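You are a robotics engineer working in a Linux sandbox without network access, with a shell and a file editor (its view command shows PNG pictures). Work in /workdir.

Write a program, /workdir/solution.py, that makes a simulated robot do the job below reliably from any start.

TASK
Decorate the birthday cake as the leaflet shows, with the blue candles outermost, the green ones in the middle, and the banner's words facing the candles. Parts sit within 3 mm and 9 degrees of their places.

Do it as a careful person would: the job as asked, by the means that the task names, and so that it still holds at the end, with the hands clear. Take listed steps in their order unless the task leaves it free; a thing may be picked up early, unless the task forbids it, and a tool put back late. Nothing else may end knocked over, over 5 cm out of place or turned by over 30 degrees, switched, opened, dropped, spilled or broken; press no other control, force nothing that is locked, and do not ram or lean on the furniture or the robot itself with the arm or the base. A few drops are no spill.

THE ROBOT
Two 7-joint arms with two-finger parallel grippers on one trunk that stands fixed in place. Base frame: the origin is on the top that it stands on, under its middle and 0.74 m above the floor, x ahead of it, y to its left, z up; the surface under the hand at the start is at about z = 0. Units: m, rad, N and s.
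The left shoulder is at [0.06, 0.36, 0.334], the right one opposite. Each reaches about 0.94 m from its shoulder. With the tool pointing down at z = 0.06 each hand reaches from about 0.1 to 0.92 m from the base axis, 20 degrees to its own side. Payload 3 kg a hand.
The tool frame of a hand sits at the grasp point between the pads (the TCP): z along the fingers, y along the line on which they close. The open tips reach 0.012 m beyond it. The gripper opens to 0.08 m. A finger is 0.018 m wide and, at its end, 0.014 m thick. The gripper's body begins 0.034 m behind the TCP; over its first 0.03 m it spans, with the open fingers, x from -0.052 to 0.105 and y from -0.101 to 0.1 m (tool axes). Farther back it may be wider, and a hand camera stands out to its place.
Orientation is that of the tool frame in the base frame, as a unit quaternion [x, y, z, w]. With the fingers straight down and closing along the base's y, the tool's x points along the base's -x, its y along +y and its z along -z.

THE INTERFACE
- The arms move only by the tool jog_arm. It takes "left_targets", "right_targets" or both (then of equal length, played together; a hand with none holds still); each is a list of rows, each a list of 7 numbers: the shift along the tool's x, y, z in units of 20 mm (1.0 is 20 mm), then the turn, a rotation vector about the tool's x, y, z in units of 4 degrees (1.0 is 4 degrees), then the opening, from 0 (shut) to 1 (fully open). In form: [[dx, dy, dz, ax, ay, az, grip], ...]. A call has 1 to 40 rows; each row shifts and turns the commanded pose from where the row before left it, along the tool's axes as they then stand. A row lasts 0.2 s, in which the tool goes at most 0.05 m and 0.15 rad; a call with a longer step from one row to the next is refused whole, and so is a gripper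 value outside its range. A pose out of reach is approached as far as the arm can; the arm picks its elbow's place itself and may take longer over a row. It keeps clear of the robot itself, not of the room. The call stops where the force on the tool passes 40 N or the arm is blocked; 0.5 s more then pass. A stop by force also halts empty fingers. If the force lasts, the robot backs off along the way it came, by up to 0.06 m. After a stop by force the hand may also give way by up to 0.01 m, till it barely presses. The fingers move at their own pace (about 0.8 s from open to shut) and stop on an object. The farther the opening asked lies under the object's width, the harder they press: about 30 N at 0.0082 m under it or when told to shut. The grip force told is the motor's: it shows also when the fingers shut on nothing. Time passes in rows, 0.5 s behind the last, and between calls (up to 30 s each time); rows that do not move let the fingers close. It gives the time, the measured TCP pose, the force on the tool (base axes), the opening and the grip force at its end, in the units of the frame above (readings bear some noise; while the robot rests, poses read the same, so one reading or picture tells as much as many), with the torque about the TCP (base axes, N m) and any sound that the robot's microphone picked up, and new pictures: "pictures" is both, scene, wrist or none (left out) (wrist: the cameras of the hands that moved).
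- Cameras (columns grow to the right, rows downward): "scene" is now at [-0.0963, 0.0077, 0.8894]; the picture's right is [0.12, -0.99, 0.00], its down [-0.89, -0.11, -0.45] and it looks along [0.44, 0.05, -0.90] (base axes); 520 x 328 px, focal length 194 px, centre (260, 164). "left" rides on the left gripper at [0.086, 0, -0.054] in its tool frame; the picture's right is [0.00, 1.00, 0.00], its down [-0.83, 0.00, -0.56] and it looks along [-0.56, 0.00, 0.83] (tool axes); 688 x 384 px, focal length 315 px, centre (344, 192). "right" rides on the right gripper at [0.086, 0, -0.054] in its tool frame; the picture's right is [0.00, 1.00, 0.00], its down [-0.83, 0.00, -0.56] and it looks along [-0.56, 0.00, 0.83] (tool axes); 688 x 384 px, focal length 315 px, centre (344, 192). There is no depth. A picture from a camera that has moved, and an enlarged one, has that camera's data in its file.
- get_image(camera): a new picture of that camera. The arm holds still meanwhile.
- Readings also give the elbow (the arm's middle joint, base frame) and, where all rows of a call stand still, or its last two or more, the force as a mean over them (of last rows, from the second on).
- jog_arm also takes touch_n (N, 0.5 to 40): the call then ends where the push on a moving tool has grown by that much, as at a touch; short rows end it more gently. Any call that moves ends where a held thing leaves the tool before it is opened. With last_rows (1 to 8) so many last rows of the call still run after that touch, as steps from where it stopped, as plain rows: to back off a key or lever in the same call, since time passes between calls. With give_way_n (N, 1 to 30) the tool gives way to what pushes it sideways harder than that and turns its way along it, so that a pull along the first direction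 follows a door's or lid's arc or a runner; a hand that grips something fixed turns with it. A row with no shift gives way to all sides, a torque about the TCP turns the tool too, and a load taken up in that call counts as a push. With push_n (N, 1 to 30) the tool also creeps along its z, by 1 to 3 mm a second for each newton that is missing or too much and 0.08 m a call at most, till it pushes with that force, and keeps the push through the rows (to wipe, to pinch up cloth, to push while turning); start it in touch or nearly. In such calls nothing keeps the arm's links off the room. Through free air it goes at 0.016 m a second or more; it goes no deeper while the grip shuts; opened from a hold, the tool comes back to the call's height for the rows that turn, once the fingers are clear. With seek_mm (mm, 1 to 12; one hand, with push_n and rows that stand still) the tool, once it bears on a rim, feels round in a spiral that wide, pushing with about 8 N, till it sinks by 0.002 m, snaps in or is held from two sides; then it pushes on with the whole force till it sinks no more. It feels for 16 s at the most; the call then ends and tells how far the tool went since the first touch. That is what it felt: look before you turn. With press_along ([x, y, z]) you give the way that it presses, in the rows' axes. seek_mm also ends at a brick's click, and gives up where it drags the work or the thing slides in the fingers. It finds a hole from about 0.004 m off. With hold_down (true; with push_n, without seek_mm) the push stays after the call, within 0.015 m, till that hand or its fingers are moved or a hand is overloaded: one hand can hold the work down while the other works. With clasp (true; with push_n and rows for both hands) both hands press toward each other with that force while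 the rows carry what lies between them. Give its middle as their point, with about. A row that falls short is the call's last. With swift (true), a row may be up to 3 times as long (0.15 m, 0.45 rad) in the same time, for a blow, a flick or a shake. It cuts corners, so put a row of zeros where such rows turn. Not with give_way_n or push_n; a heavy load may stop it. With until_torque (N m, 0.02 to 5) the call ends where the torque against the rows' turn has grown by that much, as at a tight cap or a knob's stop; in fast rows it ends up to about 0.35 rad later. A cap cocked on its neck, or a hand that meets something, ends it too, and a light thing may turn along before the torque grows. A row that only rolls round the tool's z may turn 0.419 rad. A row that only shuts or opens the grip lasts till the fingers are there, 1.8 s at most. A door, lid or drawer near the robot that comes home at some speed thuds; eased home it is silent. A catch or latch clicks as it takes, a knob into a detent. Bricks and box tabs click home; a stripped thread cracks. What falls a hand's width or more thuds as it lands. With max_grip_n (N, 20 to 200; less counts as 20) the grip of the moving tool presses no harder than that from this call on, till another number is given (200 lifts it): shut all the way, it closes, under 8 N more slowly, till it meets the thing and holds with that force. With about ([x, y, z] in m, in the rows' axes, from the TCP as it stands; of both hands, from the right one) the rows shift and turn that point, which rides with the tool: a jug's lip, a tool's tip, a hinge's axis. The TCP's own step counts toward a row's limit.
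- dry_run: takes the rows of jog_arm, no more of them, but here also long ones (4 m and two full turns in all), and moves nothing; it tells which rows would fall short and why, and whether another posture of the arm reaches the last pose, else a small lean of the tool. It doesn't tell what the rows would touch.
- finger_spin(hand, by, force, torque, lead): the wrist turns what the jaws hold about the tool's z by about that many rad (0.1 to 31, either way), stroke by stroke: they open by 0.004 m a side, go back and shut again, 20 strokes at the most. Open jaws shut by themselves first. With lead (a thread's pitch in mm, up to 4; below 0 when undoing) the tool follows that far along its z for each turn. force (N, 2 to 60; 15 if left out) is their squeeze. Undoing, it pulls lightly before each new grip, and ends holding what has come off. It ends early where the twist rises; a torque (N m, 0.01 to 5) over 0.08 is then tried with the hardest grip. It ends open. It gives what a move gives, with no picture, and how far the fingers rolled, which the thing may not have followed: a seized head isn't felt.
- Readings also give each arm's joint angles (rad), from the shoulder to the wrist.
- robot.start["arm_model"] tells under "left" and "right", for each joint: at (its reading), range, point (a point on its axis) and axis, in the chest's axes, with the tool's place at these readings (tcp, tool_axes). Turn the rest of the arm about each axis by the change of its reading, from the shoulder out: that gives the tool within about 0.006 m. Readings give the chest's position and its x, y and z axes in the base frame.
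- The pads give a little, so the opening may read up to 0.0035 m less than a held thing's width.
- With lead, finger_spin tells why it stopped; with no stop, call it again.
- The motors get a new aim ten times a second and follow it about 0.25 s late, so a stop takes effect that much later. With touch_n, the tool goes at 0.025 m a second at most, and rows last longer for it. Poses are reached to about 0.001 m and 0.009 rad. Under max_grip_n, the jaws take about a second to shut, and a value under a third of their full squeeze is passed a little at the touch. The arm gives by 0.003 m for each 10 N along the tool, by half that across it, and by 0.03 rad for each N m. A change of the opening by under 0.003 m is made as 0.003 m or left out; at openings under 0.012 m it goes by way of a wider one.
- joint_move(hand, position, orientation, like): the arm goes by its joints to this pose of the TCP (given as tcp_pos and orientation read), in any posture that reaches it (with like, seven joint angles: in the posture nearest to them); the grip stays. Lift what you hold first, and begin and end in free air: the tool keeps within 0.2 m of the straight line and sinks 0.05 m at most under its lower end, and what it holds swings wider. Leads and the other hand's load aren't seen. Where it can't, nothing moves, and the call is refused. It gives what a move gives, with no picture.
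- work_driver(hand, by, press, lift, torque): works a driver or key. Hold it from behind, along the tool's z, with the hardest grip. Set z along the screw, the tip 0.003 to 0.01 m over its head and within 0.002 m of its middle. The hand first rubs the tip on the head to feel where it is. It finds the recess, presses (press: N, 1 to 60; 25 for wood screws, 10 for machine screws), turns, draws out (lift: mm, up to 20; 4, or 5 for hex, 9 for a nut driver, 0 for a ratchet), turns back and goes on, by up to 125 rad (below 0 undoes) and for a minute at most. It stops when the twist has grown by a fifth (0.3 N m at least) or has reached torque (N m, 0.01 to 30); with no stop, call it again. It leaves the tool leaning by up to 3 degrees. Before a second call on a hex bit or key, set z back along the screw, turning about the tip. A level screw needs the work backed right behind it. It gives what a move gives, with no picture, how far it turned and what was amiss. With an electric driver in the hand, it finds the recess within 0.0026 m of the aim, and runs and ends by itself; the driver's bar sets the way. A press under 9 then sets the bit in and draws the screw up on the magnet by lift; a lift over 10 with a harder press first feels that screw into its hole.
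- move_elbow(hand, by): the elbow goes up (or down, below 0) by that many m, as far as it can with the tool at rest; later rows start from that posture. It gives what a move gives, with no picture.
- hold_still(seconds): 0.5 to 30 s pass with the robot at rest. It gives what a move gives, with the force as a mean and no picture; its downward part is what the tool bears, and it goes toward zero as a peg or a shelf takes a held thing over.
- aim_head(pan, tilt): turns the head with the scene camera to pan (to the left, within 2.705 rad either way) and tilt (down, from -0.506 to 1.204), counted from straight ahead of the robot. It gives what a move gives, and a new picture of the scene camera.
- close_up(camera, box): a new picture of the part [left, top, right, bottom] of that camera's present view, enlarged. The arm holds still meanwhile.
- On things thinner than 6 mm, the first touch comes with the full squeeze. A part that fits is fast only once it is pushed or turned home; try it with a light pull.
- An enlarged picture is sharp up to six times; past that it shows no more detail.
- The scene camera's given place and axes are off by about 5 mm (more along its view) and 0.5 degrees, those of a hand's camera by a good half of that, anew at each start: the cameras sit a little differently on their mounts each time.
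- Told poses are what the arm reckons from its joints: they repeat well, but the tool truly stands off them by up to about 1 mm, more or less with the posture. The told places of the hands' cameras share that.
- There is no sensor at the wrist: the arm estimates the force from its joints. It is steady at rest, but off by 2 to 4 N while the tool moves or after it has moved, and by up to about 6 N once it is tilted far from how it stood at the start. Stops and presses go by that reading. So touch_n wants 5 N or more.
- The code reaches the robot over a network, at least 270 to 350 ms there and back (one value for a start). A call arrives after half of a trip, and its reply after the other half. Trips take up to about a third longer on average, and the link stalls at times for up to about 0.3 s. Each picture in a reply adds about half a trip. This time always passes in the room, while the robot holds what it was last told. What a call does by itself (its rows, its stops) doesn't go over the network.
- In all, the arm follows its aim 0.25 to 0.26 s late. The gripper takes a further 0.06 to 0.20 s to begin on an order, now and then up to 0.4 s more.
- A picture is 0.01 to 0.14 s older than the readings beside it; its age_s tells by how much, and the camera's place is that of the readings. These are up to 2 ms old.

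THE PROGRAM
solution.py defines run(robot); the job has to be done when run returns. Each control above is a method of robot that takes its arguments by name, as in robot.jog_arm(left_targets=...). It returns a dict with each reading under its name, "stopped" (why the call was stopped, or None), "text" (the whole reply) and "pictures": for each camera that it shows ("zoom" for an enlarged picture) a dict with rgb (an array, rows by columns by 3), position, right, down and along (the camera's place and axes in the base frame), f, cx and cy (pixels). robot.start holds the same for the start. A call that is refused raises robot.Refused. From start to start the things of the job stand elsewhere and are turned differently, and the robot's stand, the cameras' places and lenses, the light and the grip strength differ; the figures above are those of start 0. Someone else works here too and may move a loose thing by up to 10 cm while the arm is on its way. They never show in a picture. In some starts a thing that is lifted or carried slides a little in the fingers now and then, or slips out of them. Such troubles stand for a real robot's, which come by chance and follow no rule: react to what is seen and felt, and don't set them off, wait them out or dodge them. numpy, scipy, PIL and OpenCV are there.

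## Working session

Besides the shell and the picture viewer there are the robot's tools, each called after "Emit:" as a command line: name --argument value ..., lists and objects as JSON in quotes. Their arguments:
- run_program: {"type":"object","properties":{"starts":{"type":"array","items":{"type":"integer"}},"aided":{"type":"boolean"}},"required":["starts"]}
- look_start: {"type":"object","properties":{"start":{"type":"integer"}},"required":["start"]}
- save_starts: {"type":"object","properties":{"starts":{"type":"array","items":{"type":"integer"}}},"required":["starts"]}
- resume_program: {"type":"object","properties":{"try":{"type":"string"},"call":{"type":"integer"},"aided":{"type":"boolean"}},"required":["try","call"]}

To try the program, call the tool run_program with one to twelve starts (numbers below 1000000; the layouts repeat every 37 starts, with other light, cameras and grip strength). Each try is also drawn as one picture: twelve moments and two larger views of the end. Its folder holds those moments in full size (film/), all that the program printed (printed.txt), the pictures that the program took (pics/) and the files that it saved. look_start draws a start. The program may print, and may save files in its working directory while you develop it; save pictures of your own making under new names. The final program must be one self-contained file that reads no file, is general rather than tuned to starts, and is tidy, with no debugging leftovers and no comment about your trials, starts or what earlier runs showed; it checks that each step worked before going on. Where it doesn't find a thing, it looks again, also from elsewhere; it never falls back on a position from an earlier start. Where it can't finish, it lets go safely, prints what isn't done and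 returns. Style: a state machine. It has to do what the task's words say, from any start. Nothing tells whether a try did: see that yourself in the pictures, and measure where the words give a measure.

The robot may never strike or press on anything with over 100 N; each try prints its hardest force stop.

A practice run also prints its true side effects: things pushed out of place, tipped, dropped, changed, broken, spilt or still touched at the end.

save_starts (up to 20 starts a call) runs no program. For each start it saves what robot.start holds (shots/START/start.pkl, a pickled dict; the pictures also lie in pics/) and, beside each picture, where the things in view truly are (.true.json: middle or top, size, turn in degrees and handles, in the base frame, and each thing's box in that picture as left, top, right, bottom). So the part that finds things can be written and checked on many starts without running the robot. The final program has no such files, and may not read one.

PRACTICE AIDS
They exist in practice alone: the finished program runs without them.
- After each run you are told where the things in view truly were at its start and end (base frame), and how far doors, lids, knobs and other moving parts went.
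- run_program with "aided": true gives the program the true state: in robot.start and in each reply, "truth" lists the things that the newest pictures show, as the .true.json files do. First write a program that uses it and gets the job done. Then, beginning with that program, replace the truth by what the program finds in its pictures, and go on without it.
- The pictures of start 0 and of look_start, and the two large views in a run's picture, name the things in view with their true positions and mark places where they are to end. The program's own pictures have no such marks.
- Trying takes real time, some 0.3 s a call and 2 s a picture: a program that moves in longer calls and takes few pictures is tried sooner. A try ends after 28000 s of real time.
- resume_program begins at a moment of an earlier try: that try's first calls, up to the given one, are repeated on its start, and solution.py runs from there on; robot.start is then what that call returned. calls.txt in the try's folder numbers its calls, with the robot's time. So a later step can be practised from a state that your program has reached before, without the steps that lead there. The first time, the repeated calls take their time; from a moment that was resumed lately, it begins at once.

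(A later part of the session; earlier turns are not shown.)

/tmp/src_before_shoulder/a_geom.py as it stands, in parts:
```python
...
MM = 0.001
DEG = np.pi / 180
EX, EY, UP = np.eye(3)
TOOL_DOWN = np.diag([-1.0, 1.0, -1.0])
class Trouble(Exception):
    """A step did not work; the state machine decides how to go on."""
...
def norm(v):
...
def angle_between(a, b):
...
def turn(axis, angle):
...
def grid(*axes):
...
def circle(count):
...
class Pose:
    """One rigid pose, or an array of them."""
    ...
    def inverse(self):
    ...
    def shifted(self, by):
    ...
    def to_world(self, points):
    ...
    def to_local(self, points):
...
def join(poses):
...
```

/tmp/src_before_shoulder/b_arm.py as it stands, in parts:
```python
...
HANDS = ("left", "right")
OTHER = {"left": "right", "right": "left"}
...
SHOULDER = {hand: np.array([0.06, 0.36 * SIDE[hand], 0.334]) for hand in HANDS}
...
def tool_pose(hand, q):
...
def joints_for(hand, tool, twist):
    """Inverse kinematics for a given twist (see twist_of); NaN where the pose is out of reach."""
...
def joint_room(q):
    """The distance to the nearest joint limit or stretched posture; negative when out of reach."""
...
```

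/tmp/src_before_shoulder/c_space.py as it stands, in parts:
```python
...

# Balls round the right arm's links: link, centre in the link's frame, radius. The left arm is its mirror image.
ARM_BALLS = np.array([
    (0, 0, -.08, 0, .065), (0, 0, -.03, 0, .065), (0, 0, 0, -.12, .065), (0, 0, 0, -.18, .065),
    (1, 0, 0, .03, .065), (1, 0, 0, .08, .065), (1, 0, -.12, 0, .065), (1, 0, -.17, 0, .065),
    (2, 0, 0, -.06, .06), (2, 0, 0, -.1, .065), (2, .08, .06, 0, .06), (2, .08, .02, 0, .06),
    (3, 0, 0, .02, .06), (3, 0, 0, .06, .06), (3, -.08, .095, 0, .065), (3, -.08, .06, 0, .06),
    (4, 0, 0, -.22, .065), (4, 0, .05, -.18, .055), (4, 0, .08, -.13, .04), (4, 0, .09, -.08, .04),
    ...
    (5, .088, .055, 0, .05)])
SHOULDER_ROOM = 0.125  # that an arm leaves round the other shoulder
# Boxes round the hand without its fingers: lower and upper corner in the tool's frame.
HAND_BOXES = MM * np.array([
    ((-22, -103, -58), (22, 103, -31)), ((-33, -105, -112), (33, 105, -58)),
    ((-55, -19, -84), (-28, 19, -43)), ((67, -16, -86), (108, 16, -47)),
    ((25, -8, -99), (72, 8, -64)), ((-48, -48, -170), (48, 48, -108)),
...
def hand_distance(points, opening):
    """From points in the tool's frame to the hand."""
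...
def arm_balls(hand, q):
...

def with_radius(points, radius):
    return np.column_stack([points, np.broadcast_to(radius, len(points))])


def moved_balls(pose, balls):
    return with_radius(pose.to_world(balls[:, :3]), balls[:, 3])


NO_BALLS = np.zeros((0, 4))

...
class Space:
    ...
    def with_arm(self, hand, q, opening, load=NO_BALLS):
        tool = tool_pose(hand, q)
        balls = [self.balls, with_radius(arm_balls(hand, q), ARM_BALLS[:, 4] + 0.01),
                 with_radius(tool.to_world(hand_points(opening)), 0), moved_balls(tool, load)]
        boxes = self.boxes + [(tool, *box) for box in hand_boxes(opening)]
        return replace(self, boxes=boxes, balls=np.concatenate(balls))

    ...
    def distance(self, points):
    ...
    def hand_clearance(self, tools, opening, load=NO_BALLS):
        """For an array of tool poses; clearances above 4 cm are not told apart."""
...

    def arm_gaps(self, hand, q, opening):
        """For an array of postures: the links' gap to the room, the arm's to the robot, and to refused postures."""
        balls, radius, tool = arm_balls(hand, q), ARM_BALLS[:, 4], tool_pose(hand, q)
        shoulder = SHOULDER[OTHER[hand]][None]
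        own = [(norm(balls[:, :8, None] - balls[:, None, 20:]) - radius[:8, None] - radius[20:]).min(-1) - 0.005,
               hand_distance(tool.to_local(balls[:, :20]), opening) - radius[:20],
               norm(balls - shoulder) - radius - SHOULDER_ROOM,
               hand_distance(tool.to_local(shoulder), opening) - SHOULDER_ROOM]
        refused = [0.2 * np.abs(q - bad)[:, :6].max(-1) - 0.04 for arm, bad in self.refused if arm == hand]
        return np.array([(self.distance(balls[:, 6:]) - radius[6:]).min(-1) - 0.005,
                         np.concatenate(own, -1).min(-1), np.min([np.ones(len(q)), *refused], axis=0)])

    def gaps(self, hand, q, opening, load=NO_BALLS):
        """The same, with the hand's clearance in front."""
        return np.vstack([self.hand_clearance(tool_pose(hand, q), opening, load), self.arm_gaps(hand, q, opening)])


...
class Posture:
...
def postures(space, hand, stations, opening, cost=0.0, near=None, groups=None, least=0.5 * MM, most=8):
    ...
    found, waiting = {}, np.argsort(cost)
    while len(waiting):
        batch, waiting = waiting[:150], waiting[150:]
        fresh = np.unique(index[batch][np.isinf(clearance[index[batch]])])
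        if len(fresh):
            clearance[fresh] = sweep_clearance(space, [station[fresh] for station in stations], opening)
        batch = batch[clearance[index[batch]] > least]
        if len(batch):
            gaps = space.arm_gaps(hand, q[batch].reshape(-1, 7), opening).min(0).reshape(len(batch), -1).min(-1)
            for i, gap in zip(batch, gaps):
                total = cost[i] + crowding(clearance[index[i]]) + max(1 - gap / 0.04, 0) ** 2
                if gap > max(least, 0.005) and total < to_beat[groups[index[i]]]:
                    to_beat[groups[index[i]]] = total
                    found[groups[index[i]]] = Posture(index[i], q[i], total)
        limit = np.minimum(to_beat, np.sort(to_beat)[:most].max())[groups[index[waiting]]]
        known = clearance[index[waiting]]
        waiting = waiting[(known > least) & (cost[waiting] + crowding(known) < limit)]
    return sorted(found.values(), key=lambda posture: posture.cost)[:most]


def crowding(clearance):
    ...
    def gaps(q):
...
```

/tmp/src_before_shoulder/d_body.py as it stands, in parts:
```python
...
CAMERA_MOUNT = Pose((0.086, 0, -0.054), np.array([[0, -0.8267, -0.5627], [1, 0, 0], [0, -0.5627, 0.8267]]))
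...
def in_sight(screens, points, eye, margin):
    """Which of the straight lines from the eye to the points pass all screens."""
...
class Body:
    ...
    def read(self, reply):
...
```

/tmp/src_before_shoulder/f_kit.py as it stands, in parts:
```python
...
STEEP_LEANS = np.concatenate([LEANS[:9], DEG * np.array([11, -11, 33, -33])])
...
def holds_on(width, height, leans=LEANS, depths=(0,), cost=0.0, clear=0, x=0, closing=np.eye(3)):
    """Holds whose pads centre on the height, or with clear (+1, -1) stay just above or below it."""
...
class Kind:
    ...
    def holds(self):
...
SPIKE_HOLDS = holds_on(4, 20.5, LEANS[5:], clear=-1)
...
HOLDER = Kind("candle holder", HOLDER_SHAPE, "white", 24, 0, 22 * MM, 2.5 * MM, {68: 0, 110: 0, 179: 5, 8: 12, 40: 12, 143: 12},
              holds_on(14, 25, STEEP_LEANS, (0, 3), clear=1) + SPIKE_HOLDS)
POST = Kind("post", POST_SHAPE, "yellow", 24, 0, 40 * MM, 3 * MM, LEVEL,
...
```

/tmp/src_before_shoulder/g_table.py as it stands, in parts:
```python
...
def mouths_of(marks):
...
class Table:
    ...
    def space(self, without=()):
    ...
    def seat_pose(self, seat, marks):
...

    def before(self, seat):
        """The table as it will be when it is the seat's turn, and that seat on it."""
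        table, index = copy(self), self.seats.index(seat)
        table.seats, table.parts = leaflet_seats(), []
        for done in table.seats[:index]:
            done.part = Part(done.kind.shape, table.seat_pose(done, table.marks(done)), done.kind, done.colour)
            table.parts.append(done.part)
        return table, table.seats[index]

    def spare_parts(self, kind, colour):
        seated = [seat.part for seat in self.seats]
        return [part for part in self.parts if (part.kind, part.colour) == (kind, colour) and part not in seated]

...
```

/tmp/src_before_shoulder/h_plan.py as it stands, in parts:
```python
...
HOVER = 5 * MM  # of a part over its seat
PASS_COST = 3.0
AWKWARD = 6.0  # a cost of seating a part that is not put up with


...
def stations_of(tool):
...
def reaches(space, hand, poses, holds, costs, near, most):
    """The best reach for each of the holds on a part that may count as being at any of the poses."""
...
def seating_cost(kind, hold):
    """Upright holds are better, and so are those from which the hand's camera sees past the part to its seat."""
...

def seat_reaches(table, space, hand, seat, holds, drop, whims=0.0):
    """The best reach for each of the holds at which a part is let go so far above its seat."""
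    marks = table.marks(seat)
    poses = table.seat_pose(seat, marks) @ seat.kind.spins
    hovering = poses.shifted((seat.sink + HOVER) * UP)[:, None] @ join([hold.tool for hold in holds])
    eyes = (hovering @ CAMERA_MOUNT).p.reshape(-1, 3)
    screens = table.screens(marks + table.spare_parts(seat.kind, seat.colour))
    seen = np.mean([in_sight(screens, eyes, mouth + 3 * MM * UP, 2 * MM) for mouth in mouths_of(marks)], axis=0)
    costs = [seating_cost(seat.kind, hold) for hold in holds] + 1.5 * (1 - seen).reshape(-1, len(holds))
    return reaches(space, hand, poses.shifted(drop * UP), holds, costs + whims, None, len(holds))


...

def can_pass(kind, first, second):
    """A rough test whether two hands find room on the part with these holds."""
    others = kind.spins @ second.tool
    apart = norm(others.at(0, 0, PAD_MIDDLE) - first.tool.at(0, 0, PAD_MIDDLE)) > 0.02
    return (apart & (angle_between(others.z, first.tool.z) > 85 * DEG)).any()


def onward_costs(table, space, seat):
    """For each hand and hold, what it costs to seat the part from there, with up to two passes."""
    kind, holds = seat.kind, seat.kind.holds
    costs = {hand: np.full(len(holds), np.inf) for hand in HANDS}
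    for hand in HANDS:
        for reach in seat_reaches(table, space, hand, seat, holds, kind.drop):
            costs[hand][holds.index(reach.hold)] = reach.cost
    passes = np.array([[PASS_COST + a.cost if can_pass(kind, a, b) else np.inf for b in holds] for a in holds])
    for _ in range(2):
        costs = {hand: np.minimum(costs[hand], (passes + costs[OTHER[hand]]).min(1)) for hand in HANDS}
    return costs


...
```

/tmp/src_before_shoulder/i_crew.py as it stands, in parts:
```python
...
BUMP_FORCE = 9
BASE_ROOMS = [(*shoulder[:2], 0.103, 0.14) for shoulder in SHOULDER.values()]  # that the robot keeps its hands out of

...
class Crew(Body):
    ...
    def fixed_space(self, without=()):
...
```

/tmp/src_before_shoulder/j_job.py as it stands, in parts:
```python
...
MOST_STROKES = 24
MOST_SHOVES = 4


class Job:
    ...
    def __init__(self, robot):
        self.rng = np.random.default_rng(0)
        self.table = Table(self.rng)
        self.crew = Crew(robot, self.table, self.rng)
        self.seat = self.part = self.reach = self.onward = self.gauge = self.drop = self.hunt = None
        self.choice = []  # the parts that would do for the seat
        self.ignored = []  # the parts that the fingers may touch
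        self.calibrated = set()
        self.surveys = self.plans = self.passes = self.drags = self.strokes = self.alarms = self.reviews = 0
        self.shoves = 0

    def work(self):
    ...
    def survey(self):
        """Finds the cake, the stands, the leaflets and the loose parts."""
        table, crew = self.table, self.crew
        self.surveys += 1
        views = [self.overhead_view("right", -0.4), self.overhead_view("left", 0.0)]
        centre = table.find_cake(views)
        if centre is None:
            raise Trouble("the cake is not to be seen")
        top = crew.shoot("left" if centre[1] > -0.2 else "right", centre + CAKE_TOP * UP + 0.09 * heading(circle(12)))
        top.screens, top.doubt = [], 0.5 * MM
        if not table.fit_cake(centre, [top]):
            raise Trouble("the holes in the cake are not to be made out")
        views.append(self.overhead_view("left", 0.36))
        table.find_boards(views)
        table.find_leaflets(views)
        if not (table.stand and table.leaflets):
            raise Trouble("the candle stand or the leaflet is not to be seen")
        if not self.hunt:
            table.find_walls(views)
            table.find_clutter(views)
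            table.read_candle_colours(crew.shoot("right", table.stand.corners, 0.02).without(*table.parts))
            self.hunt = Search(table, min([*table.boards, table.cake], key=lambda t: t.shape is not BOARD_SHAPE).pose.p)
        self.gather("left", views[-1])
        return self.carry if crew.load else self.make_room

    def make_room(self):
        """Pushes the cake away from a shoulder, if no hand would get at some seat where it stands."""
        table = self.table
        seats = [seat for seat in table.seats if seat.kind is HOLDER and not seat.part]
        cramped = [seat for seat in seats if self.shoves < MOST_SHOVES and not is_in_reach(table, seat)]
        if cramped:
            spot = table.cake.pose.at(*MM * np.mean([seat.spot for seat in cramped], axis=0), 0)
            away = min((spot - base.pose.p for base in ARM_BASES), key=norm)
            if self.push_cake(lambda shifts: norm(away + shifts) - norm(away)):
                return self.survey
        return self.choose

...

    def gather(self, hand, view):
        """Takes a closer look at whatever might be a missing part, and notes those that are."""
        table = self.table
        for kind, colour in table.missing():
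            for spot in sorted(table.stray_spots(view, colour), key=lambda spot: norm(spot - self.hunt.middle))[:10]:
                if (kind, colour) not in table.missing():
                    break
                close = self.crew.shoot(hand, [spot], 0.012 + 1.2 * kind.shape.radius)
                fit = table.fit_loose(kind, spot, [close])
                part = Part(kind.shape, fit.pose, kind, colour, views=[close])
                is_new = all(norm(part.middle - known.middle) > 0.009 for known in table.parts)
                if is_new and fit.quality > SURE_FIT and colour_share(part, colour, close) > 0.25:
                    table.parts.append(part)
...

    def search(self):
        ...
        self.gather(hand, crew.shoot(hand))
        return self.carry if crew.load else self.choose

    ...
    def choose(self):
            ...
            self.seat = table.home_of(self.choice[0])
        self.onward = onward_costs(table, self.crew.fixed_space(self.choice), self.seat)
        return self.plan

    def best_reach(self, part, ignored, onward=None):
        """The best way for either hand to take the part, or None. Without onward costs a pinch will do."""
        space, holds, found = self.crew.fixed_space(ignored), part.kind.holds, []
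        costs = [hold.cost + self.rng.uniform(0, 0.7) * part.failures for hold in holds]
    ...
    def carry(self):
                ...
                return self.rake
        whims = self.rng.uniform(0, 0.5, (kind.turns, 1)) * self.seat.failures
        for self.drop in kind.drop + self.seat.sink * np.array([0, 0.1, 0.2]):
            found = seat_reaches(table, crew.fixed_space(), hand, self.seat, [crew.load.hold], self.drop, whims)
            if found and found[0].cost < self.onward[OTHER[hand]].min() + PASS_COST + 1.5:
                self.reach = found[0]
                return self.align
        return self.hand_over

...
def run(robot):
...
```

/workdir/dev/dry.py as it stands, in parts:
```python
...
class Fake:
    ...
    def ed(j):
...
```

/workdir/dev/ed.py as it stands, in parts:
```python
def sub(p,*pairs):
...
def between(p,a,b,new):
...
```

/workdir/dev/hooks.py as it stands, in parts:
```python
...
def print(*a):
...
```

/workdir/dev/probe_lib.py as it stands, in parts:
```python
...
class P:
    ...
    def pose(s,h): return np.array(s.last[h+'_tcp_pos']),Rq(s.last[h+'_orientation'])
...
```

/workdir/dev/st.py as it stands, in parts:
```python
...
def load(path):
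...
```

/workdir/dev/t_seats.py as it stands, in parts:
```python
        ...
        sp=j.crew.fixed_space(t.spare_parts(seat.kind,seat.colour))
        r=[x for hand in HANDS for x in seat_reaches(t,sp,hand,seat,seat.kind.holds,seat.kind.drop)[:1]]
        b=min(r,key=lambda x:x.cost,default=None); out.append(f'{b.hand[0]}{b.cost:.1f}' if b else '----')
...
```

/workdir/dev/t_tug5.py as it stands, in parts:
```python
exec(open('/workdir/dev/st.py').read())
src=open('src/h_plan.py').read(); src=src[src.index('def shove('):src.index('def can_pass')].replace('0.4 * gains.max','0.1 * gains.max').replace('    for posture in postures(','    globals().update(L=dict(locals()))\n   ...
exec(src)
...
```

```bash
cd /workdir; cat > /tmp/e1.py <<'E'
exec(open('/workdir/dev/ed.py').read())
sub('c_space.py',
"""    (0, 0, -.08, 0, .065), (0, 0, -.03, 0, .065), (0, 0, 0, -.12, .065), (0, 0, 0, -.18, .065),
    (1, 0, 0, .03, .065), (1, 0, 0, .08, .065), (1, 0, -.12, 0, .065), (1, 0, -.17, 0, .065),
""","""    (0, 0, 0, -.12, .065), (0, 0, 0, -.18, .065), (0, 0, -.08, 0, .06), (0, 0, -.03, 0, .06),
    (1, 0, 0, .03, .06), (1, 0, 0, .08, .06), (1, 0, -.12, 0, .065), (1, 0, -.17, 0, .065),
""",
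"SHOULDER_ROOM = 0.125  # that an arm leaves round the other shoulder\n",
"""IS_LIMB = np.arange(len(ARM_BALLS)) >= 6  # the first two balls make up the column, the next four the shoulder
COLUMN = with_radius(np.array([0, -0.06, -0.12, -0.18])[:, None] * UP, 0.063)  # as seen from the shoulder
SHOULDER_ROOM = 0.125  # that the shoulder may take up as it turns
""",
"ARM_BALLS[:, 4] + 0.01)","ARM_BALLS[:, 4] + 0.01 * IS_LIMB)",
"""def with_radius(points, radius):
    return np.column_stack([points, np.broadcast_to(radius, len(points))])


def moved_balls(pose, balls):
    return with_radius(pose.to_world(balls[:, :3]), balls[:, 3])


NO_BALLS""","NO_BALLS",
"# Balls round the right arm's","""def with_radius(points, radius):
    return np.column_stack([points, np.broadcast_to(radius, len(points))])


def moved_balls(pose, balls):
    return with_radius(pose.to_world(balls[:, :3]), balls[:, 3])


# Balls round the right arm's""")
between('c_space.py',"    def arm_gaps(","    def gaps(",'''    def arm_gaps(self, hand, q, opening):
        """For an array of postures, the gaps to the room, the robot, refused postures and the other shoulder's sweep."""
        balls, radius, tool = arm_balls(hand, q), ARM_BALLS[:, 4], tool_pose(hand, q)
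        column = SHOULDER[OTHER[hand]] + COLUMN[:, :3]
        to_column = np.minimum((norm(balls[:, :, None] - column) - radius[:, None]).min(1),
                               hand_distance(tool.to_local(column), opening))
        own = [(norm(balls[:, :8, None] - balls[:, None, 20:]) - radius[:8, None] - radius[20:]).min(-1) - 0.005,
               hand_distance(tool.to_local(balls[:, :20]), opening) - radius[:20], to_column - COLUMN[:, 3]]
        refused = [0.2 * np.abs(q - bad)[:, :6].max(-1) - 0.04 for arm, bad in self.refused if arm == hand]
        return np.array([(self.distance(balls[:, 2:]) - (radius + np.where(IS_LIMB, 0.005, -0.025))[2:]).min(-1),
                         np.concatenate(own, -1).min(-1), np.min([np.ones(len(q)), *refused], axis=0),
                         to_column[:, 0] - SHOULDER_ROOM])

''')
sub('c_space.py',
"""            gaps = space.arm_gaps(hand, q[batch].reshape(-1, 7), opening).min(0).reshape(len(batch), -1).min(-1)
            for i, gap in zip(batch, gaps):
                total = cost[i] + crowding(clearance[index[i]]) + max(1 - gap / 0.04, 0) ** 2
""","""            gaps = space.arm_gaps(hand, q[batch].reshape(-1, 7), opening).reshape(4, len(batch), -1).min(-1)
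            for i, gap, to_shoulder in zip(batch, gaps[:3].min(0), gaps[3]):
                total = cost[i] + crowding(clearance[index[i]]) + max(1 - gap / 0.04, 0) ** 2
                total += max(1.5 - to_shoulder / 0.02, 0)
""")
sub('i_crew.py',"0.103, 0.14) for","0.101, 0.15) for")
between('h_plan.py',"def seat_reaches(","def can_pass(",'''def seat_reaches(table, space, hand, seat, holds, fineness=1):
    """The best reach for each of the holds. The part may be turned as it allows, and be let go a little higher."""
    kind, marks = seat.kind, table.marks(seat)
    spins, shares = grid(circle(kind.turns * (fineness if kind.is_round else 1)), (0, 0.1, 0.2))
    poses = table.seat_pose(seat, marks) @ Pose(R=turn(UP, spins))
    hovering = poses.shifted((seat.sink + HOVER) * UP)[:, None] @ join([hold.tool for hold in holds])
    eyes = (hovering @ CAMERA_MOUNT).p.reshape(-1, 3)
    screens = table.screens(marks + table.spare_parts(kind, seat.colour))
    seen = np.mean([in_sight(screens, eyes, mouth + 3 * MM * UP, 2 * MM) for mouth in mouths_of(marks)], axis=0)
    whims = 0.25 * seat.failures * (1 + np.cos(spins + table.rng.uniform(-np.pi, np.pi)))
    costs = [seating_cost(kind, hold) for hold in holds] + 1.5 * (1 - seen).reshape(-1, len(holds))
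    poses = poses.shifted((kind.drop + shares[:, None] * seat.sink) * UP)
    return reaches(space, hand, poses, holds, costs + (whims + 7 * shares)[:, None], None, len(holds))


''')
sub('h_plan.py',"""    for hand in HANDS:
        for reach in seat_reaches(table, space, hand, seat, holds, kind.drop):
            costs[hand][holds.index(reach.hold)] = reach.cost
""","""    for fineness in (1, FINENESS):
        for hand in HANDS:
            for reach in seat_reaches(table, space, hand, seat, holds, fineness):
                costs[hand][holds.index(reach.hold)] = reach.cost
        if np.min(list(costs.values())) < AWKWARD:
            break
""","AWKWARD = 6.0  # a cost of seating a part that is not put up with\n","AWKWARD = 6.0  # a cost of seating a part that calls for a finer search\nFINENESS = 4\n")
between('j_job.py',"    def make_room(","    def gather(","")
between('g_table.py',"    def before(","    def spare_parts(","")
sub('j_job.py',"self.carry if crew.load else self.make_room","self.carry if crew.load else self.choose","MOST_SHOVES = 4\n","","        self.shoves = 0\n","",
"""        whims = self.rng.uniform(0, 0.5, (kind.turns, 1)) * self.seat.failures
        for self.drop in kind.drop + self.seat.sink * np.array([0, 0.1, 0.2]):
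            found = seat_reaches(table, crew.fixed_space(), hand, self.seat, [crew.load.hold], self.drop, whims)
            if found and found[0].cost < self.onward[OTHER[hand]].min() + PASS_COST + 1.5:
                self.reach = found[0]
                return self.align
""","""        for self.reach in seat_reaches(table, crew.fixed_space(), hand, self.seat, [crew.load.hold], FINENESS):
            if self.reach.cost < self.onward[OTHER[hand]].min() + PASS_COST + 1.5:
                seat = table.seat_pose(self.seat, table.marks(self.seat))
                self.drop = (self.reach.tool @ crew.load.hold.tool.inverse()).p[2] - seat.p[2]
                return self.align
""",
"""        self.onward = onward_costs(table, self.crew.fixed_space(self.choice), self.seat)
        return self.plan
""","""        self.onward = onward_costs(table, self.crew.fixed_space(self.choice), self.seat)
        if np.isinf(list(self.onward.values())).all():
            self.seat.failures += 3
            raise Trouble(f"no hand gets at the seat of {self.seat}")
        return self.plan
""")
sub('dev/t_seats.py',"seat.kind.holds,seat.kind.drop)","seat.kind.holds,int(os.environ.get('F',1)))")
E
python /tmp/e1.py; sed -n 1,146p src/a_geom.py | grep -n "def \|^import\|^from"; time python dev/t_seats.py 4 112 & time F=4 python dev/t_seats.py 4; wait; python -c "
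import pickle;print(pickle.load(open('/workdir/dev/tables.pkl','rb')).keys())"; cat dev/mk_tables.py | head -30
```

```text
8:from copy import copy
9:from dataclasses import dataclass, field, replace
10:from functools import cache, cached_property, partial
11:from itertools import compress, permutations
13:import cv2
14:import numpy as np
15:from scipy.spatial import ConvexHull
16:from scipy.spatial.transform import Rotation
31:    def __init__(self, part, what):
38:def dot(a, b):
42:def norm(v):
46:def unit(v):
51:def angle_between(a, b):
55:def wrap(angle):
59:def rotation(vector):
64:def turn(axis, angle):
68:def rotation_vector(matrix):
72:def swing(a, b):
79:def grid(*axes):
83:def circle(count):
87:def heading(angle):
94:    def __init__(self, p=(0, 0, 0), R=np.eye(3)):
105:    def __getitem__(self, index):
108:    def __matmul__(self, other):
111:    def inverse(self):
115:    def shifted(self, by):
118:    def to_world(self, points):
121:    def to_local(self, points):
124:    def at(self, *point):
127:    def gap_to(self, other):
132:    def toward(self, other, share):
138:def flat_pose(x, y, yaw):
142:def join(poses):
  4 [ 0.26 -0.26]    0 l0.3 l0.3 l0.2 l0.1 r0.1 l0.5 l0.8 l0.1 ---- l3.9 l2.1 r1.1 r0.5 l0.8 l3.2 r1.6 r0.4 l0.2 l0.2 l0.3
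Still running in the background as job /tmp/bash_jobs.1000/315fe1ad1700 (pid 8109).Traceback (most recent call last):
  File "/workdir/dev/t_seats.py", line 4, in <module>
    s,t=make(seed); j=J[0]=Job(Fake()); j.table=j.crew.table=t; out=[]
        ~~~~^^^^^^
  File "<string>", line 6, in make
KeyError: 12

real	2m25.200s
user	2m20.338s
sys	0m2.355s
```

```bash
cd /workdir; kill -- -$(cat /tmp/bash_jobs.1000/315fe1ad1700/pid) 2>/dev/null; cat > dev/t_u2.py <<'E'
exec(open('/workdir/dev/st.py').read())
np.set_printoptions(suppress=True,linewidth=170,precision=1)
import cProfile,pstats
j=load('runs/018_start41/states/0375_choose.pkl'); t=j.table; seat=t.seats[8]; sp=j.crew.fixed_space(t.spare_parts(HOLDER,'white'))
hold=[h for h in HOLDER.holds if h.tool.z[2]<-.999][0]
pose=t.seat_pose(seat,t.marks(seat)); print(pose.p/MM, len(HOLDER.holds))
for extra in (0,4.4):
  for yaw in (-12,-16,-20,-24,-28):
    tool=Pose(pose.p+(hold.tool.p[2]+HOLDER.drop+extra*MM)*UP,turn(UP,np.array((yaw+90)*DEG))@TOOL_DOWN)
    S=stations_of(join([tool])); q=np.array([joints_for('left',s,-60*DEG)[0] for s in S])
    print(extra,yaw,np.array([sp.hand_clearance(s,hold.opening)[0] for s in S])/MM,sp.arm_gaps('left',q,hold.opening).min(1)/MM,joint_room(q).round(2))
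cProfile.run("r=seat_reaches(t,sp,'left',seat,HOLDER.holds)",'/tmp/prof'); pstats.Stats('/tmp/prof').sort_stats('cumtime').print_stats(12)
E
timeout 200 python dev/t_u2.py | cut -c1-150
```

```text
[ 190.8 -275.8   65. ] 37
0 -12 [ 23.6  -1.9 -13.    4.1] [  29.7   13.8 1000.   -46.6] [0.5 0.5 0.6 0.5]
0 -16 [23.6 -1.8 -6.   4. ] [  29.7   21.  1000.   -39.5] [0.5 0.5 0.5 0.5]
0 -20 [23.6 -1.6 -1.7  3.8] [  29.7   16.7 1000.   -36.2] [0.4 0.4 0.4 0.4]
0 -24 [23.5 -1.9 -2.7  3.6] [  29.7    9.7 1000.   -41. ] [0.3 0.3 0.3 0.3]
0 -28 [23.5 -1.4 -2.8  3.5] [  29.7    3.1 1000.   -46.7] [0.2 0.3 0.3 0.2]
4.4 -12 [28.  -1.9 -8.6  8.2] [  33.9   13.8 1000.   -47.3] [0.5 0.5 0.6 0.5]
4.4 -16 [28.  -1.8 -6.   8.2] [  33.9   21.  1000.   -40.2] [0.5 0.5 0.5 0.5]
4.4 -20 [27.9 -1.6 -1.7  8.1] [  33.9   16.7 1000.   -36.8] [0.4 0.4 0.4 0.4]
4.4 -24 [27.9 -1.9 -2.7  7.9] [  33.9    9.7 1000.   -43.1] [0.3 0.3 0.3 0.3]
4.4 -28 [27.9 -1.4 -2.8  7.9] [  33.9    3.1 1000.   -48.9] [0.2 0.3 0.3 0.2]
Sat Dec 26 22:34:53 2026    /tmp/prof

         145426 function calls in 5.479 seconds

   Ordered by: cumulative time
   List reduced from 225 to 12 due to restriction <12>

   ncalls  tottime  percall  cumtime  percall filename:lineno(function)
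        1    0.000    0.000    5.479    5.479 {built-in method builtins.exec}
        1    0.000    0.000    5.479    5.479 <string>:1(<module>)
        1    0.001    0.001    5.479    5.479 /workdir/dev/_all.py:1715(seat_reaches)
        1    0.000    0.000    5.356    5.356 /workdir/dev/_all.py:1640(reaches)
        2    0.012    0.006    5.353    2.676 /workdir/dev/_all.py:445(postures)
       30    0.002    0.000    4.903    0.163 /workdir/dev/_all.py:439(sweep_clearance)
      210    0.245    0.001    4.897    0.023 /workdir/dev/_all.py:374(hand_clearance)
      210    1.279    0.006    2.346    0.011 /workdir/dev/_all.py:352(solid_distance)
      210    0.029    0.000    1.866    0.009 /workdir/dev/_all.py:301(hand_distance)
     5250    1.784    0.000    1.784    0.000 /workdir/dev/_all.py:294(box_distance)
     8248    1.211    0.000    1.211    0.000 {method 'reduce' of 'numpy.ufunc' objects}
     5855    0.062    0.000    1.095    0.000 /workdir/dev/_all.py:42(norm)
```

```bash
cd /workdir; cat src/e_fit.py | sed -n 1,330p
```

```text
# ---------------------------------------------------------------- shapes, and finding them in pictures

class Solid:
    """A convex piece. Its slack tells how far the real outline may stray from it."""

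    def __init__(self, corners, slack=0.0):
        self.corners, self.slack = MM * np.asarray(corners, float), MM * slack
        self.hull = ConvexHull(self.corners)
        self.planes = np.unique(self.hull.equations.round(7), axis=0)
        self.middle = self.corners.mean(0)
        self.radius = norm(self.corners - self.middle).max()

    def edge_samples(self, step):
        """Points on the edges, with their direction, the two faces' normals and the length they stand for."""
        face, k = grid(np.arange(len(self.hull.simplices)), np.arange(3))
        other = self.hull.neighbors[face, k]
        first, second = self.hull.equations[face, :3], self.hull.equations[other, :3]
        start, end = (self.corners[self.hull.simplices[face, (k + i) % 3]] for i in (1, 2))
        counts = np.ceil(norm(end - start) / step).astype(int) * (face < other) * (dot(first, second) < 0.9999)
        edge = np.repeat(np.arange(len(face)), counts)
        share = (np.arange(len(edge)) - (np.cumsum(counts) - counts)[edge] + 0.5) / counts[edge]
        run = (end - start)[edge]
        return start[edge] + share[:, None] * run, unit(run), first[edge], second[edge], norm(run) / counts[edge]

    def depths(self, points):
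        return points @ self.planes[:, :3].T + self.planes[:, 3]

    def hides(self, points, eye, margin):
        sight = unit(points - eye)
        hidden = norm(np.cross(self.middle - eye, sight)) < self.radius + 2 * abs(margin)
        here, there = self.depths(points[hidden]) - margin, self.depths(eye) - margin
        share = here / (here - there + 1e-12)
        enter, leave = np.where(there < here, share, 0), np.where(there < here, 1, share)
        hidden[hidden] = enter.max(1, initial=0) < leave.min(1, initial=1)
        return hidden


def lathe(*profile, at=(0, 0), slack=0.0, sides=24):
    """A round piece from pairs of radius and height, in millimetres."""
    rings = [radius * heading(circle(sides)) + (*at, height) for radius, height in profile]
    return Solid(np.concatenate(rings), slack)


def block(low, high, slack=0.0):
    return Solid(np.stack(grid(*zip(low, high)), -1), slack)


@dataclass
class Outline:
    """The visible outline of a shape in one view, as points in the shape's frame."""
    points: np.ndarray
    normals: np.ndarray  # in the picture
    lengths: np.ndarray  # in the picture, in millimetres at the shape
    slack: np.ndarray


class Shape:
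    def __init__(self, *solids, step=MM):
        self.solids, self.step = solids, step
        self.corners = np.concatenate([solid.corners for solid in solids])
        self.middle = (self.corners.min(0) + self.corners.max(0)) / 2
        self.radius = norm(self.corners - self.middle).max()

    @cached_property
    def edges(self):
        pieces = []
        for solid in self.solids:
            samples = solid.edge_samples(self.step)
            free = np.all([(other.depths(samples[0]).max(1) > 0.1 * MM) | (other is solid)
                           for other in self.solids], axis=0)
            pieces.append([column[free] for column in samples] + [np.full(free.sum(), solid.slack)])
        return [np.concatenate(column) for column in zip(*pieces)]

    @cached_property
    def centroid(self):
        return np.average([s.middle for s in self.solids], axis=0, weights=[s.hull.volume for s in self.solids])

    @cached_property
    def balls(self):
        """Small balls all over the edges, to keep clear of."""
        points = np.concatenate([self.corners, self.edges[0]])
        _, first = np.unique(np.rint(points / 0.0065), axis=0, return_index=True)
        return with_radius(points[first], 1.2 * MM)

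    def hides(self, points, eye, margin):
        hidden = norm(np.cross(self.middle - eye, unit(points - eye))) < self.radius + 2 * abs(margin)
        if hidden.any():
            hidden[hidden] = np.any([solid.hides(points[hidden], eye, margin) for solid in self.solids], axis=0)
        return hidden

    def outline(self, pose, view):
        points, runs, first, second, lengths, slack = self.edges
        eye = pose.inverse().at(*view.pose.p)
        keep = np.nonzero(dot(first, points - eye) * dot(second, points - eye) < 0)[0]
        keep = keep[~self.hides(points[keep], eye, -0.1 * MM)]
        keep = keep[view.shows(pose.to_world(points[keep]))]
        pixels, ahead = (view.project(pose.to_world(points[keep] + by * runs[keep])) for by in (0, 0.1 * MM))
        seen = norm(ahead - pixels) / (0.1 * MM * view.scale_at(pose.at(*self.middle)))
        normals = unit(ahead - pixels)[:, ::-1] * (1, -1)
        return Outline(points[keep], normals, seen * lengths[keep] / MM, slack[keep])


@dataclass(eq=False)
class Thing:
    shape: Shape
    pose: Pose

    @property
    def middle(self):
        return self.pose.at(*self.shape.middle)

    @property
    def corners(self):
        return self.pose.to_world(self.shape.corners)

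    def hides(self, points, eye, margin):
        return self.shape.hides(self.pose.to_local(points), (eye - self.pose.p) @ self.pose.R, margin)


@dataclass(eq=False)
class Balls:
    """A chain of balls, as a screen."""
    balls: np.ndarray

    def hides(self, points, eye, margin):
        sight, centres = (points - eye)[:, None], self.balls[:, :3] - eye
        share = np.clip(dot(sight, centres) / dot(sight, sight), 0, 1)
        return (norm(share[..., None] * sight - centres) < self.balls[:, 3] + margin).any(-1)


@cache
def hand_shape(opening, boxes=None):
    return Shape(*(block(*box / MM) for box in hand_boxes(opening)[:boxes]))


class Freedom:
    """The ways in which a pose may be off: shifts, and turns about a pivot, each of its usual size."""

    def __init__(self, pivot, shifts=(), turns=()):
        self.pivot = pivot
        self.twists = np.array([[*v, 0, 0, 0] for v in shifts] + [[0, 0, 0, *v] for v in turns])

    def apply(self, pose, amounts):
        twist = amounts @ self.twists
        spin = rotation(twist[..., 3:])
        return Pose(self.pivot + twist[..., :3] + spin @ (pose.p - self.pivot), spin @ pose.R)


CHANCE_SUPPORT = 0.4
GOOD_FIT = 0.5
SURE_FIT = 0.62
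LEAST_OUTLINE = 40  # millimetres of a part's outline that a view has to show for a measurement


@dataclass
class Fit:
    pose: Pose
    support: np.ndarray  # for each view, the share of the outline that lies on edges
    seen: np.ndarray  # for each view, the visible outline's length in millimetres
    shifts: np.ndarray  # for each view, how far the shape lay off in the picture, in pixels
    strain: float  # the distance from the expected pose, in units of the freedom

    @property
    def quality(self):
        return np.dot(self.support, self.seen) / max(sum(self.seen), 1e-6)

    def borne_out(self, length=LEAST_OUTLINE):
        """Which of the views bear the fit out, along at least so many millimetres."""
        return (self.support > GOOD_FIT) & (self.seen > length)

    @property
    def evidence(self):
        """Grows with the length of outline that is borne out, and shrinks with what is not."""
        return (self.quality - CHANCE_SUPPORT) * sum(self.seen) - 0.3 * self.strain ** 2


def search_pose(shape, pose, freedom, views, rng, count, blurs=(1.8, 1.3, 0.9, 0.6, 0.45)):
    """The amounts of the freedom, and the shifts of the views, that lay the outline closest to edges."""
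    ways = len(freedom.twists)
    middle = pose.at(*shape.middle)
    best = np.zeros((1, ways + 2 * len(views)))
    spread = np.eye(best.shape[1])
    for blur in MM * np.array(blurs):
        trials = best[rng.integers(len(best), size=count)] + rng.normal(size=(count, len(spread))) @ spread
        trials[:len(best)] = best
        poses = freedom.apply(pose, trials[:, :ways])
        score = -0.8 * dot(trials, trials)
        for i, view in enumerate(views):
            outline, scale = shape.outline(poses[0], view), view.scale_at(middle)
            every = slice(None, None, len(outline.points) // 110 + 1)
            shifts = trials[:, None, ways + 2 * i:ways + 2 * i + 2] * view.doubt * scale
            pixels = np.rint(view.project(poses.to_world(outline.points[every])) + shifts).astype(int)
            u, v = np.moveaxis(np.clip(pixels, 0, view.size - 1), -1, 0)
            bins = np.rint(np.arctan2(*outline.normals[every].T[::-1]) / np.pi * EDGE_BINS).astype(int) % EDGE_BINS
            width = np.maximum(np.hypot(blur, outline.slack[every]) * scale, 1.5)
            near = 1 / (1 + (view.edge_distance[bins, v, u] / width) ** 2)
            score += (near - CHANCE_SUPPORT) @ outline.lengths[every] * every.step
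        best = trials[np.argsort(-score)[:count // 40]]
        spread = 0.5 * (best - best.mean(0)) / np.sqrt(len(best))
        spread = np.linalg.cholesky(spread.T @ spread + 0.03 ** 2 * np.eye(best.shape[1])).T
        count = max(count // 2, 600)
    return best[0], score.max()


def edge_offsets(view, pixels, normals, width):
    """How far along its normal each outline point lies from the likeliest edge; NaN without one."""
    steps = np.arange(-np.ceil(3 * width.max()) - 1, np.ceil(3 * width.max()) + 2)
    tensor = view.sample(view.tensor, pixels[:, None] + steps[:, None] * normals[:, None])
    nx, ny = normals.T[..., None]
    across = np.maximum(tensor[..., 0] * nx * nx + 2 * tensor[..., 1] * nx * ny + tensor[..., 2] * ny * ny, 1e-6)
    strength = np.sqrt(across)
    before, here, after = strength[:, :-2], strength[:, 1:-1], strength[:, 2:]
    is_edge = (here > before) & (here >= after) & (here > 3.8)
    is_edge &= (across > 0.7 * (tensor[..., 0] + tensor[..., 2]))[:, 1:-1]
    offsets = steps[1:-1] + 0.5 * (before - after) / np.minimum(before - 2 * here + after, -1e-6)
    merit = np.where(is_edge, np.log(np.minimum(here, 40)) - 0.5 * (offsets / width[:, None]) ** 2, -np.inf)
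    choice = np.arange(len(pixels)), merit.argmax(1)
    return np.where(is_edge[choice], offsets[choice], np.nan)


def fit_pose(shape, pose, freedom, views, rng, count=1200):
    """The pose, within the freedom, at which the shape's outline follows the edges in the views."""
    ways = len(freedom.twists)
    middle = pose.at(*shape.middle)
    scales = np.array([view.scale_at(middle) for view in views])
    steps = scales * [view.doubt for view in views]
    amounts, _ = search_pose(shape, pose, freedom, views, rng, count)
    for blur in MM * np.array([0.8, 0.6, 0.4, 0.3, 0.2, 0.2]):
        poses = freedom.apply(pose, amounts[:ways] + 1e-3 * np.eye(ways + 1, ways, -1))
        shifts = amounts[ways:].reshape(-1, 2) * steps[:, None]
        normal, pull = np.eye(len(amounts)), -amounts
        support, seen = np.zeros((2, len(views)))
        for i, view in enumerate(views):
            outline = shape.outline(poses[0], view)
            if not len(outline.points):
                continue
            pixels = view.project(poses.to_world(outline.points))
            width = np.maximum(np.hypot(blur, outline.slack) * scales[i], 1.0)
            offsets = edge_offsets(view, pixels[0] + shifts[i], outline.normals, width)
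            trust = np.nan_to_num(np.maximum(1 - (offsets / (3 * width)) ** 2, 0) ** 2)
            slopes = np.zeros((len(offsets), len(amounts)))
            slopes[:, :ways] = dot(pixels[1:] - pixels[0], outline.normals).T / 1e-3
            slopes[:, ways + 2 * i:ways + 2 * i + 2] = outline.normals * steps[i]
            weighted = slopes.T * trust * outline.lengths / ((2 + 12 * outline.slack / MM) * width ** 2)
            normal, pull = normal + weighted @ slopes, pull + weighted @ np.nan_to_num(offsets)
            seen[i] = outline.lengths.sum()
            support[i] = trust @ outline.lengths / seen[i]
        amounts = amounts + np.linalg.solve(normal, pull)
    shifts = amounts[ways:].reshape(-1, 2) * steps[:, None]
    return Fit(freedom.apply(pose, amounts[:ways]), support, seen, shifts, norm(amounts))


def best_fits(shape, seeds, views, rng, most=5):
    """The fits from the likeliest of many seeds, each a pose with its freedom; the best comes first."""
    scores = [search_pose(shape, *seed, views, rng, 600, (1.8, 1.2))[1] for seed in seeds]
    fits = [fit_pose(shape, *seeds[i], views, rng) for i in np.argsort(scores)[::-1][:most]]
    return sorted(fits, key=lambda fit: -fit.evidence)


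@dataclass
class Pattern:
    """Pairs of points on a thing that stands flat: the first of each shows more of the colour."""
    colour: str
    on: np.ndarray
    off: np.ndarray

    def scores(self, poses, views):
        total, count = np.zeros((2, len(poses.p), len(self.on)), np.float32)
        points = poses.to_world(np.concatenate([self.on, self.off]))
        for view in views:
            pixels = view.project(points)
            on, off = np.split(np.where(view.contains(pixels), view.sample(view.mask(self.colour), pixels), np.nan), 2, 1)
            contrast = np.clip((on - off) / 0.3, -1, 1)
            total, count = total + np.nan_to_num(contrast), count + np.isfinite(contrast)
        return (total / np.maximum(count, 1)).mean(-1)

    def matches(self, views, places, rng, most=1, spread=(0.008, 0.008, 0.08), apart=0.15):
        """The best poses near the places (rows of x, y and yaw), each with its score of at most 1."""
        scores = np.concatenate([self.scores(flat_pose(*rows.T), views)
                                 for rows in np.array_split(places, len(places) // 4000 + 1)])
        found = []
        for _ in range(most):
            best = places[scores.argmax()]
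            scores[norm(places[:, :2] - best[:2]) < apart] = -1
            for size in (1, 0.6, 0.35, 0.2):
                trials = best + size * np.array(spread) * rng.normal(size=(300, 3))
                results = self.scores(flat_pose(*trials.T), views)
                best = trials[np.argsort(-results)[:6]].mean(0)
            found.append((flat_pose(*best), results.max()))
        return found


def border_pattern(colour, points, inward, widths):
    """The pattern of a border, from points on it and the directions to its coloured side."""
    step = MM * np.resize(widths, len(points))[:, None] * inward
    return Pattern(colour, points + step, points - step)


def polygon_border(corners, count):
    """Points along the sides of a polygon (millimetres, counter-clockwise from above), and the inward directions."""
    corners = MM * np.array(corners, float)
    runs = np.diff(corners, axis=0)
    side, share = grid(np.arange(len(runs)), np.linspace(0.08, 0.92, count))
    facing = unit(np.cross(runs[0], runs[1]))
    return corners[side] + share[:, None] * runs[side], unit(np.cross(facing, runs[side]))


def pad_quarter(side, across, along):
    """One quarter of an open finger's pad, between its crossed grooves."""
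    rim = [(8.75, 4.25), (8.15, 6.5), (6.5, 8.15), (4.25, 8.75)] if along > 0 else [(8.75, 8.75)]
    return Solid([(across * x, side * y, 3.25 + along * z) for y, groove in ((40, 2.1), (42, 0), (46, 0))
                  for x, z in rim + [(groove, 8.75), (groove, groove), (8.75, groove)]])


OPEN_PADS = Shape(*map(pad_quarter, *grid((1, -1), (1, -1), (1, -1))), step=0.5 * MM)


def calibrate_camera(body, hand, rng):
    """Finds how a hand's camera sits on its mount, from the pads of its open fingers."""
    views = [body.picture(hand, box) for box in ((140, 260, 260, 384), (428, 260, 548, 384))]
    for view in views:
        view.pose, view.doubt = CAMERA_MOUNT, 0.0
    freedom = Freedom(CAMERA_MOUNT.p, MM * (CAMERA_MOUNT.R * (1.8, 1.8, 4)).T, [0.25 * DEG * CAMERA_MOUNT.z])
    fit = fit_pose(OPEN_PADS, Pose(), freedom, views, rng, 3000)
    body.mount_error[hand] = CAMERA_MOUNT.inverse() @ fit.pose.inverse() @ CAMERA_MOUNT
    return fit.quality > 0.45
```

```bash
cd /workdir; cat > /tmp/e2.py <<'E'
exec(open('/workdir/dev/ed.py').read())
sub('h_plan.py',"def seat_reaches(table, space, hand, seat, holds, fineness=1):","def seat_reaches(table, space, hand, seat, holds, finely):",
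'''The part may be turned as it allows, and be let go a little higher."""''','''A fine search tries more turns, and letting go a little higher."""''',
"""    spins, shares = grid(circle(kind.turns * (fineness if kind.is_round else 1)), (0, 0.1, 0.2))
""","""    spins, shares = grid(circle(kind.turns * (3 if finely and kind.is_round else 1)), (0, 0.1, 0.2) if finely else (0,))
""","""    for fineness in (1, FINENESS):
        for hand in HANDS:
            for reach in seat_reaches(table, space, hand, seat, holds, fineness):
                costs[hand][holds.index(reach.hold)] = reach.cost
""","""    for finely in (False, True):
        for hand in HANDS:
            for reach in seat_reaches(table, space, hand, seat, holds, finely):
                costs[hand][holds.index(reach.hold)] = reach.cost
""","FINENESS = 4\n","","AWKWARD = 6.0","AWKWARD = 8.0")
sub('j_job.py',"[crew.load.hold], FINENESS)","[crew.load.hold], True)")
sub('c_space.py',"((-55, -19, -84)","((-53, -19, -84)")
sub('f_kit.py',"holds_on(14, 25, STEEP_LEANS, (0, 3), clear=1) + SPIKE_HOLDS","holds_on(14, 25, STEEP_LEANS, (0, 3), clear=1) + holds_on(14, 25, [0], cost=1, clear=1, x=-4) + SPIKE_HOLDS")
sub('dev/t_seats.py',"int(os.environ.get('F',1))","int(os.environ.get('F',0))")
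E
python /tmp/e2.py; grep -h "^== choose" runs/018_start39/log.txt | tail -1; cat > dev/t_u2.py <<'E'
exec(open('/workdir/dev/st.py').read())
np.set_printoptions(suppress=True,linewidth=170,precision=1)
for path in ('runs/018_start41/states/0375_choose.pkl','runs/018_start49/states/0382_choose.pkl'):
  j=load(path); t=j.table
  print([ (h.tool.p/MM,h.tool.x) for h in HOLDER.holds if abs(h.tool.p[0])>.0039 and h.tool.z[2]<-.999])
  for seat in t.seats[8:10]:
    sp=j.crew.fixed_space(t.spare_parts(HOLDER,'white'))
    for fine in (0,1):
        t0=time.time(); r=seat_reaches(t,sp,'left',seat,HOLDER.holds,fine)
        print(seat,fine,round(time.time()-t0),[(round(angle_between(x.tool.z,-UP)/DEG),round(x.tool.yaw/DEG),round(x.tool.p[2]/MM),round(x.cost,1)) for x in r[:6]])
E
timeout 300 python dev/t_u2.py
```

```text
== choose call=843 t=1753 real=4547 cpu=509 pics=339 seat=the blue candle at (68.6, -18.4) mm
[(array([-4. ,  0. , 38.5]), array([-1.,  0.,  0.]))]
the white candle holder at (-68.6, -18.4) mm 0 2 []
the white candle holder at (-68.6, -18.4) mm 1 15 [(0, -115, 110, np.float64(7.4))]
the white candle holder at (-50.2, -50.2) mm 0 2 [(0, 45, 106, np.float64(4.3)), (0, 45, 106, np.float64(4.7)), (11, -120, 107, np.float64(4.8)), (11, -120, 107, np.float64(5.4)), (0, 45, 106, np.float64(5.5))]
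the white candle holder at (-50.2, -50.2) mm 1 14 [(33, -30, 112, np.float64(3.6)), (33, -25, 109, np.float64(3.9)), (0, 45, 106, np.float64(4.3)), (11, -125, 107, np.float64(4.6)), (0, 45, 106, np.float64(4.7)), (33, 150, 112, np.float64(5.1))]
[(array([-4. ,  0. , 38.5]), array([-1.,  0.,  0.]))]
the white candle holder at (-68.6, -18.4) mm 0 3 [(11, 36, 107, np.float64(4.4)), (11, 36, 107, np.float64(4.7))]
the white candle holder at (-68.6, -18.4) mm 1 25 [(0, -99, 110, np.float64(4.0)), (11, 36, 107, np.float64(4.4)), (0, -99, 110, np.float64(4.5)), (11, 36, 107, np.float64(4.7)), (0, -99, 110, np.float64(5.2)), (11, -94, 111, np.float64(6.4))]
the white candle holder at (-50.2, -50.2) mm 0 3 [(0, 51, 106, np.float64(1.9)), (0, 51, 106, np.float64(2.3)), (0, 51, 106, np.float64(2.8)), (11, -114, 107, np.float64(3.0)), (11, -114, 107, np.float64(3.4))]
the white candle holder at (-50.2, -50.2) mm 1 18 [(0, 46, 106, np.float64(1.7)), (0, 46, 106, np.float64(2.1)), (33, -19, 112, np.float64(2.3)), (11, -104, 107, np.float64(2.5)), (33, -19, 112, np.float64(2.6)), (0, 46, 106, np.float64(2.6))]
```

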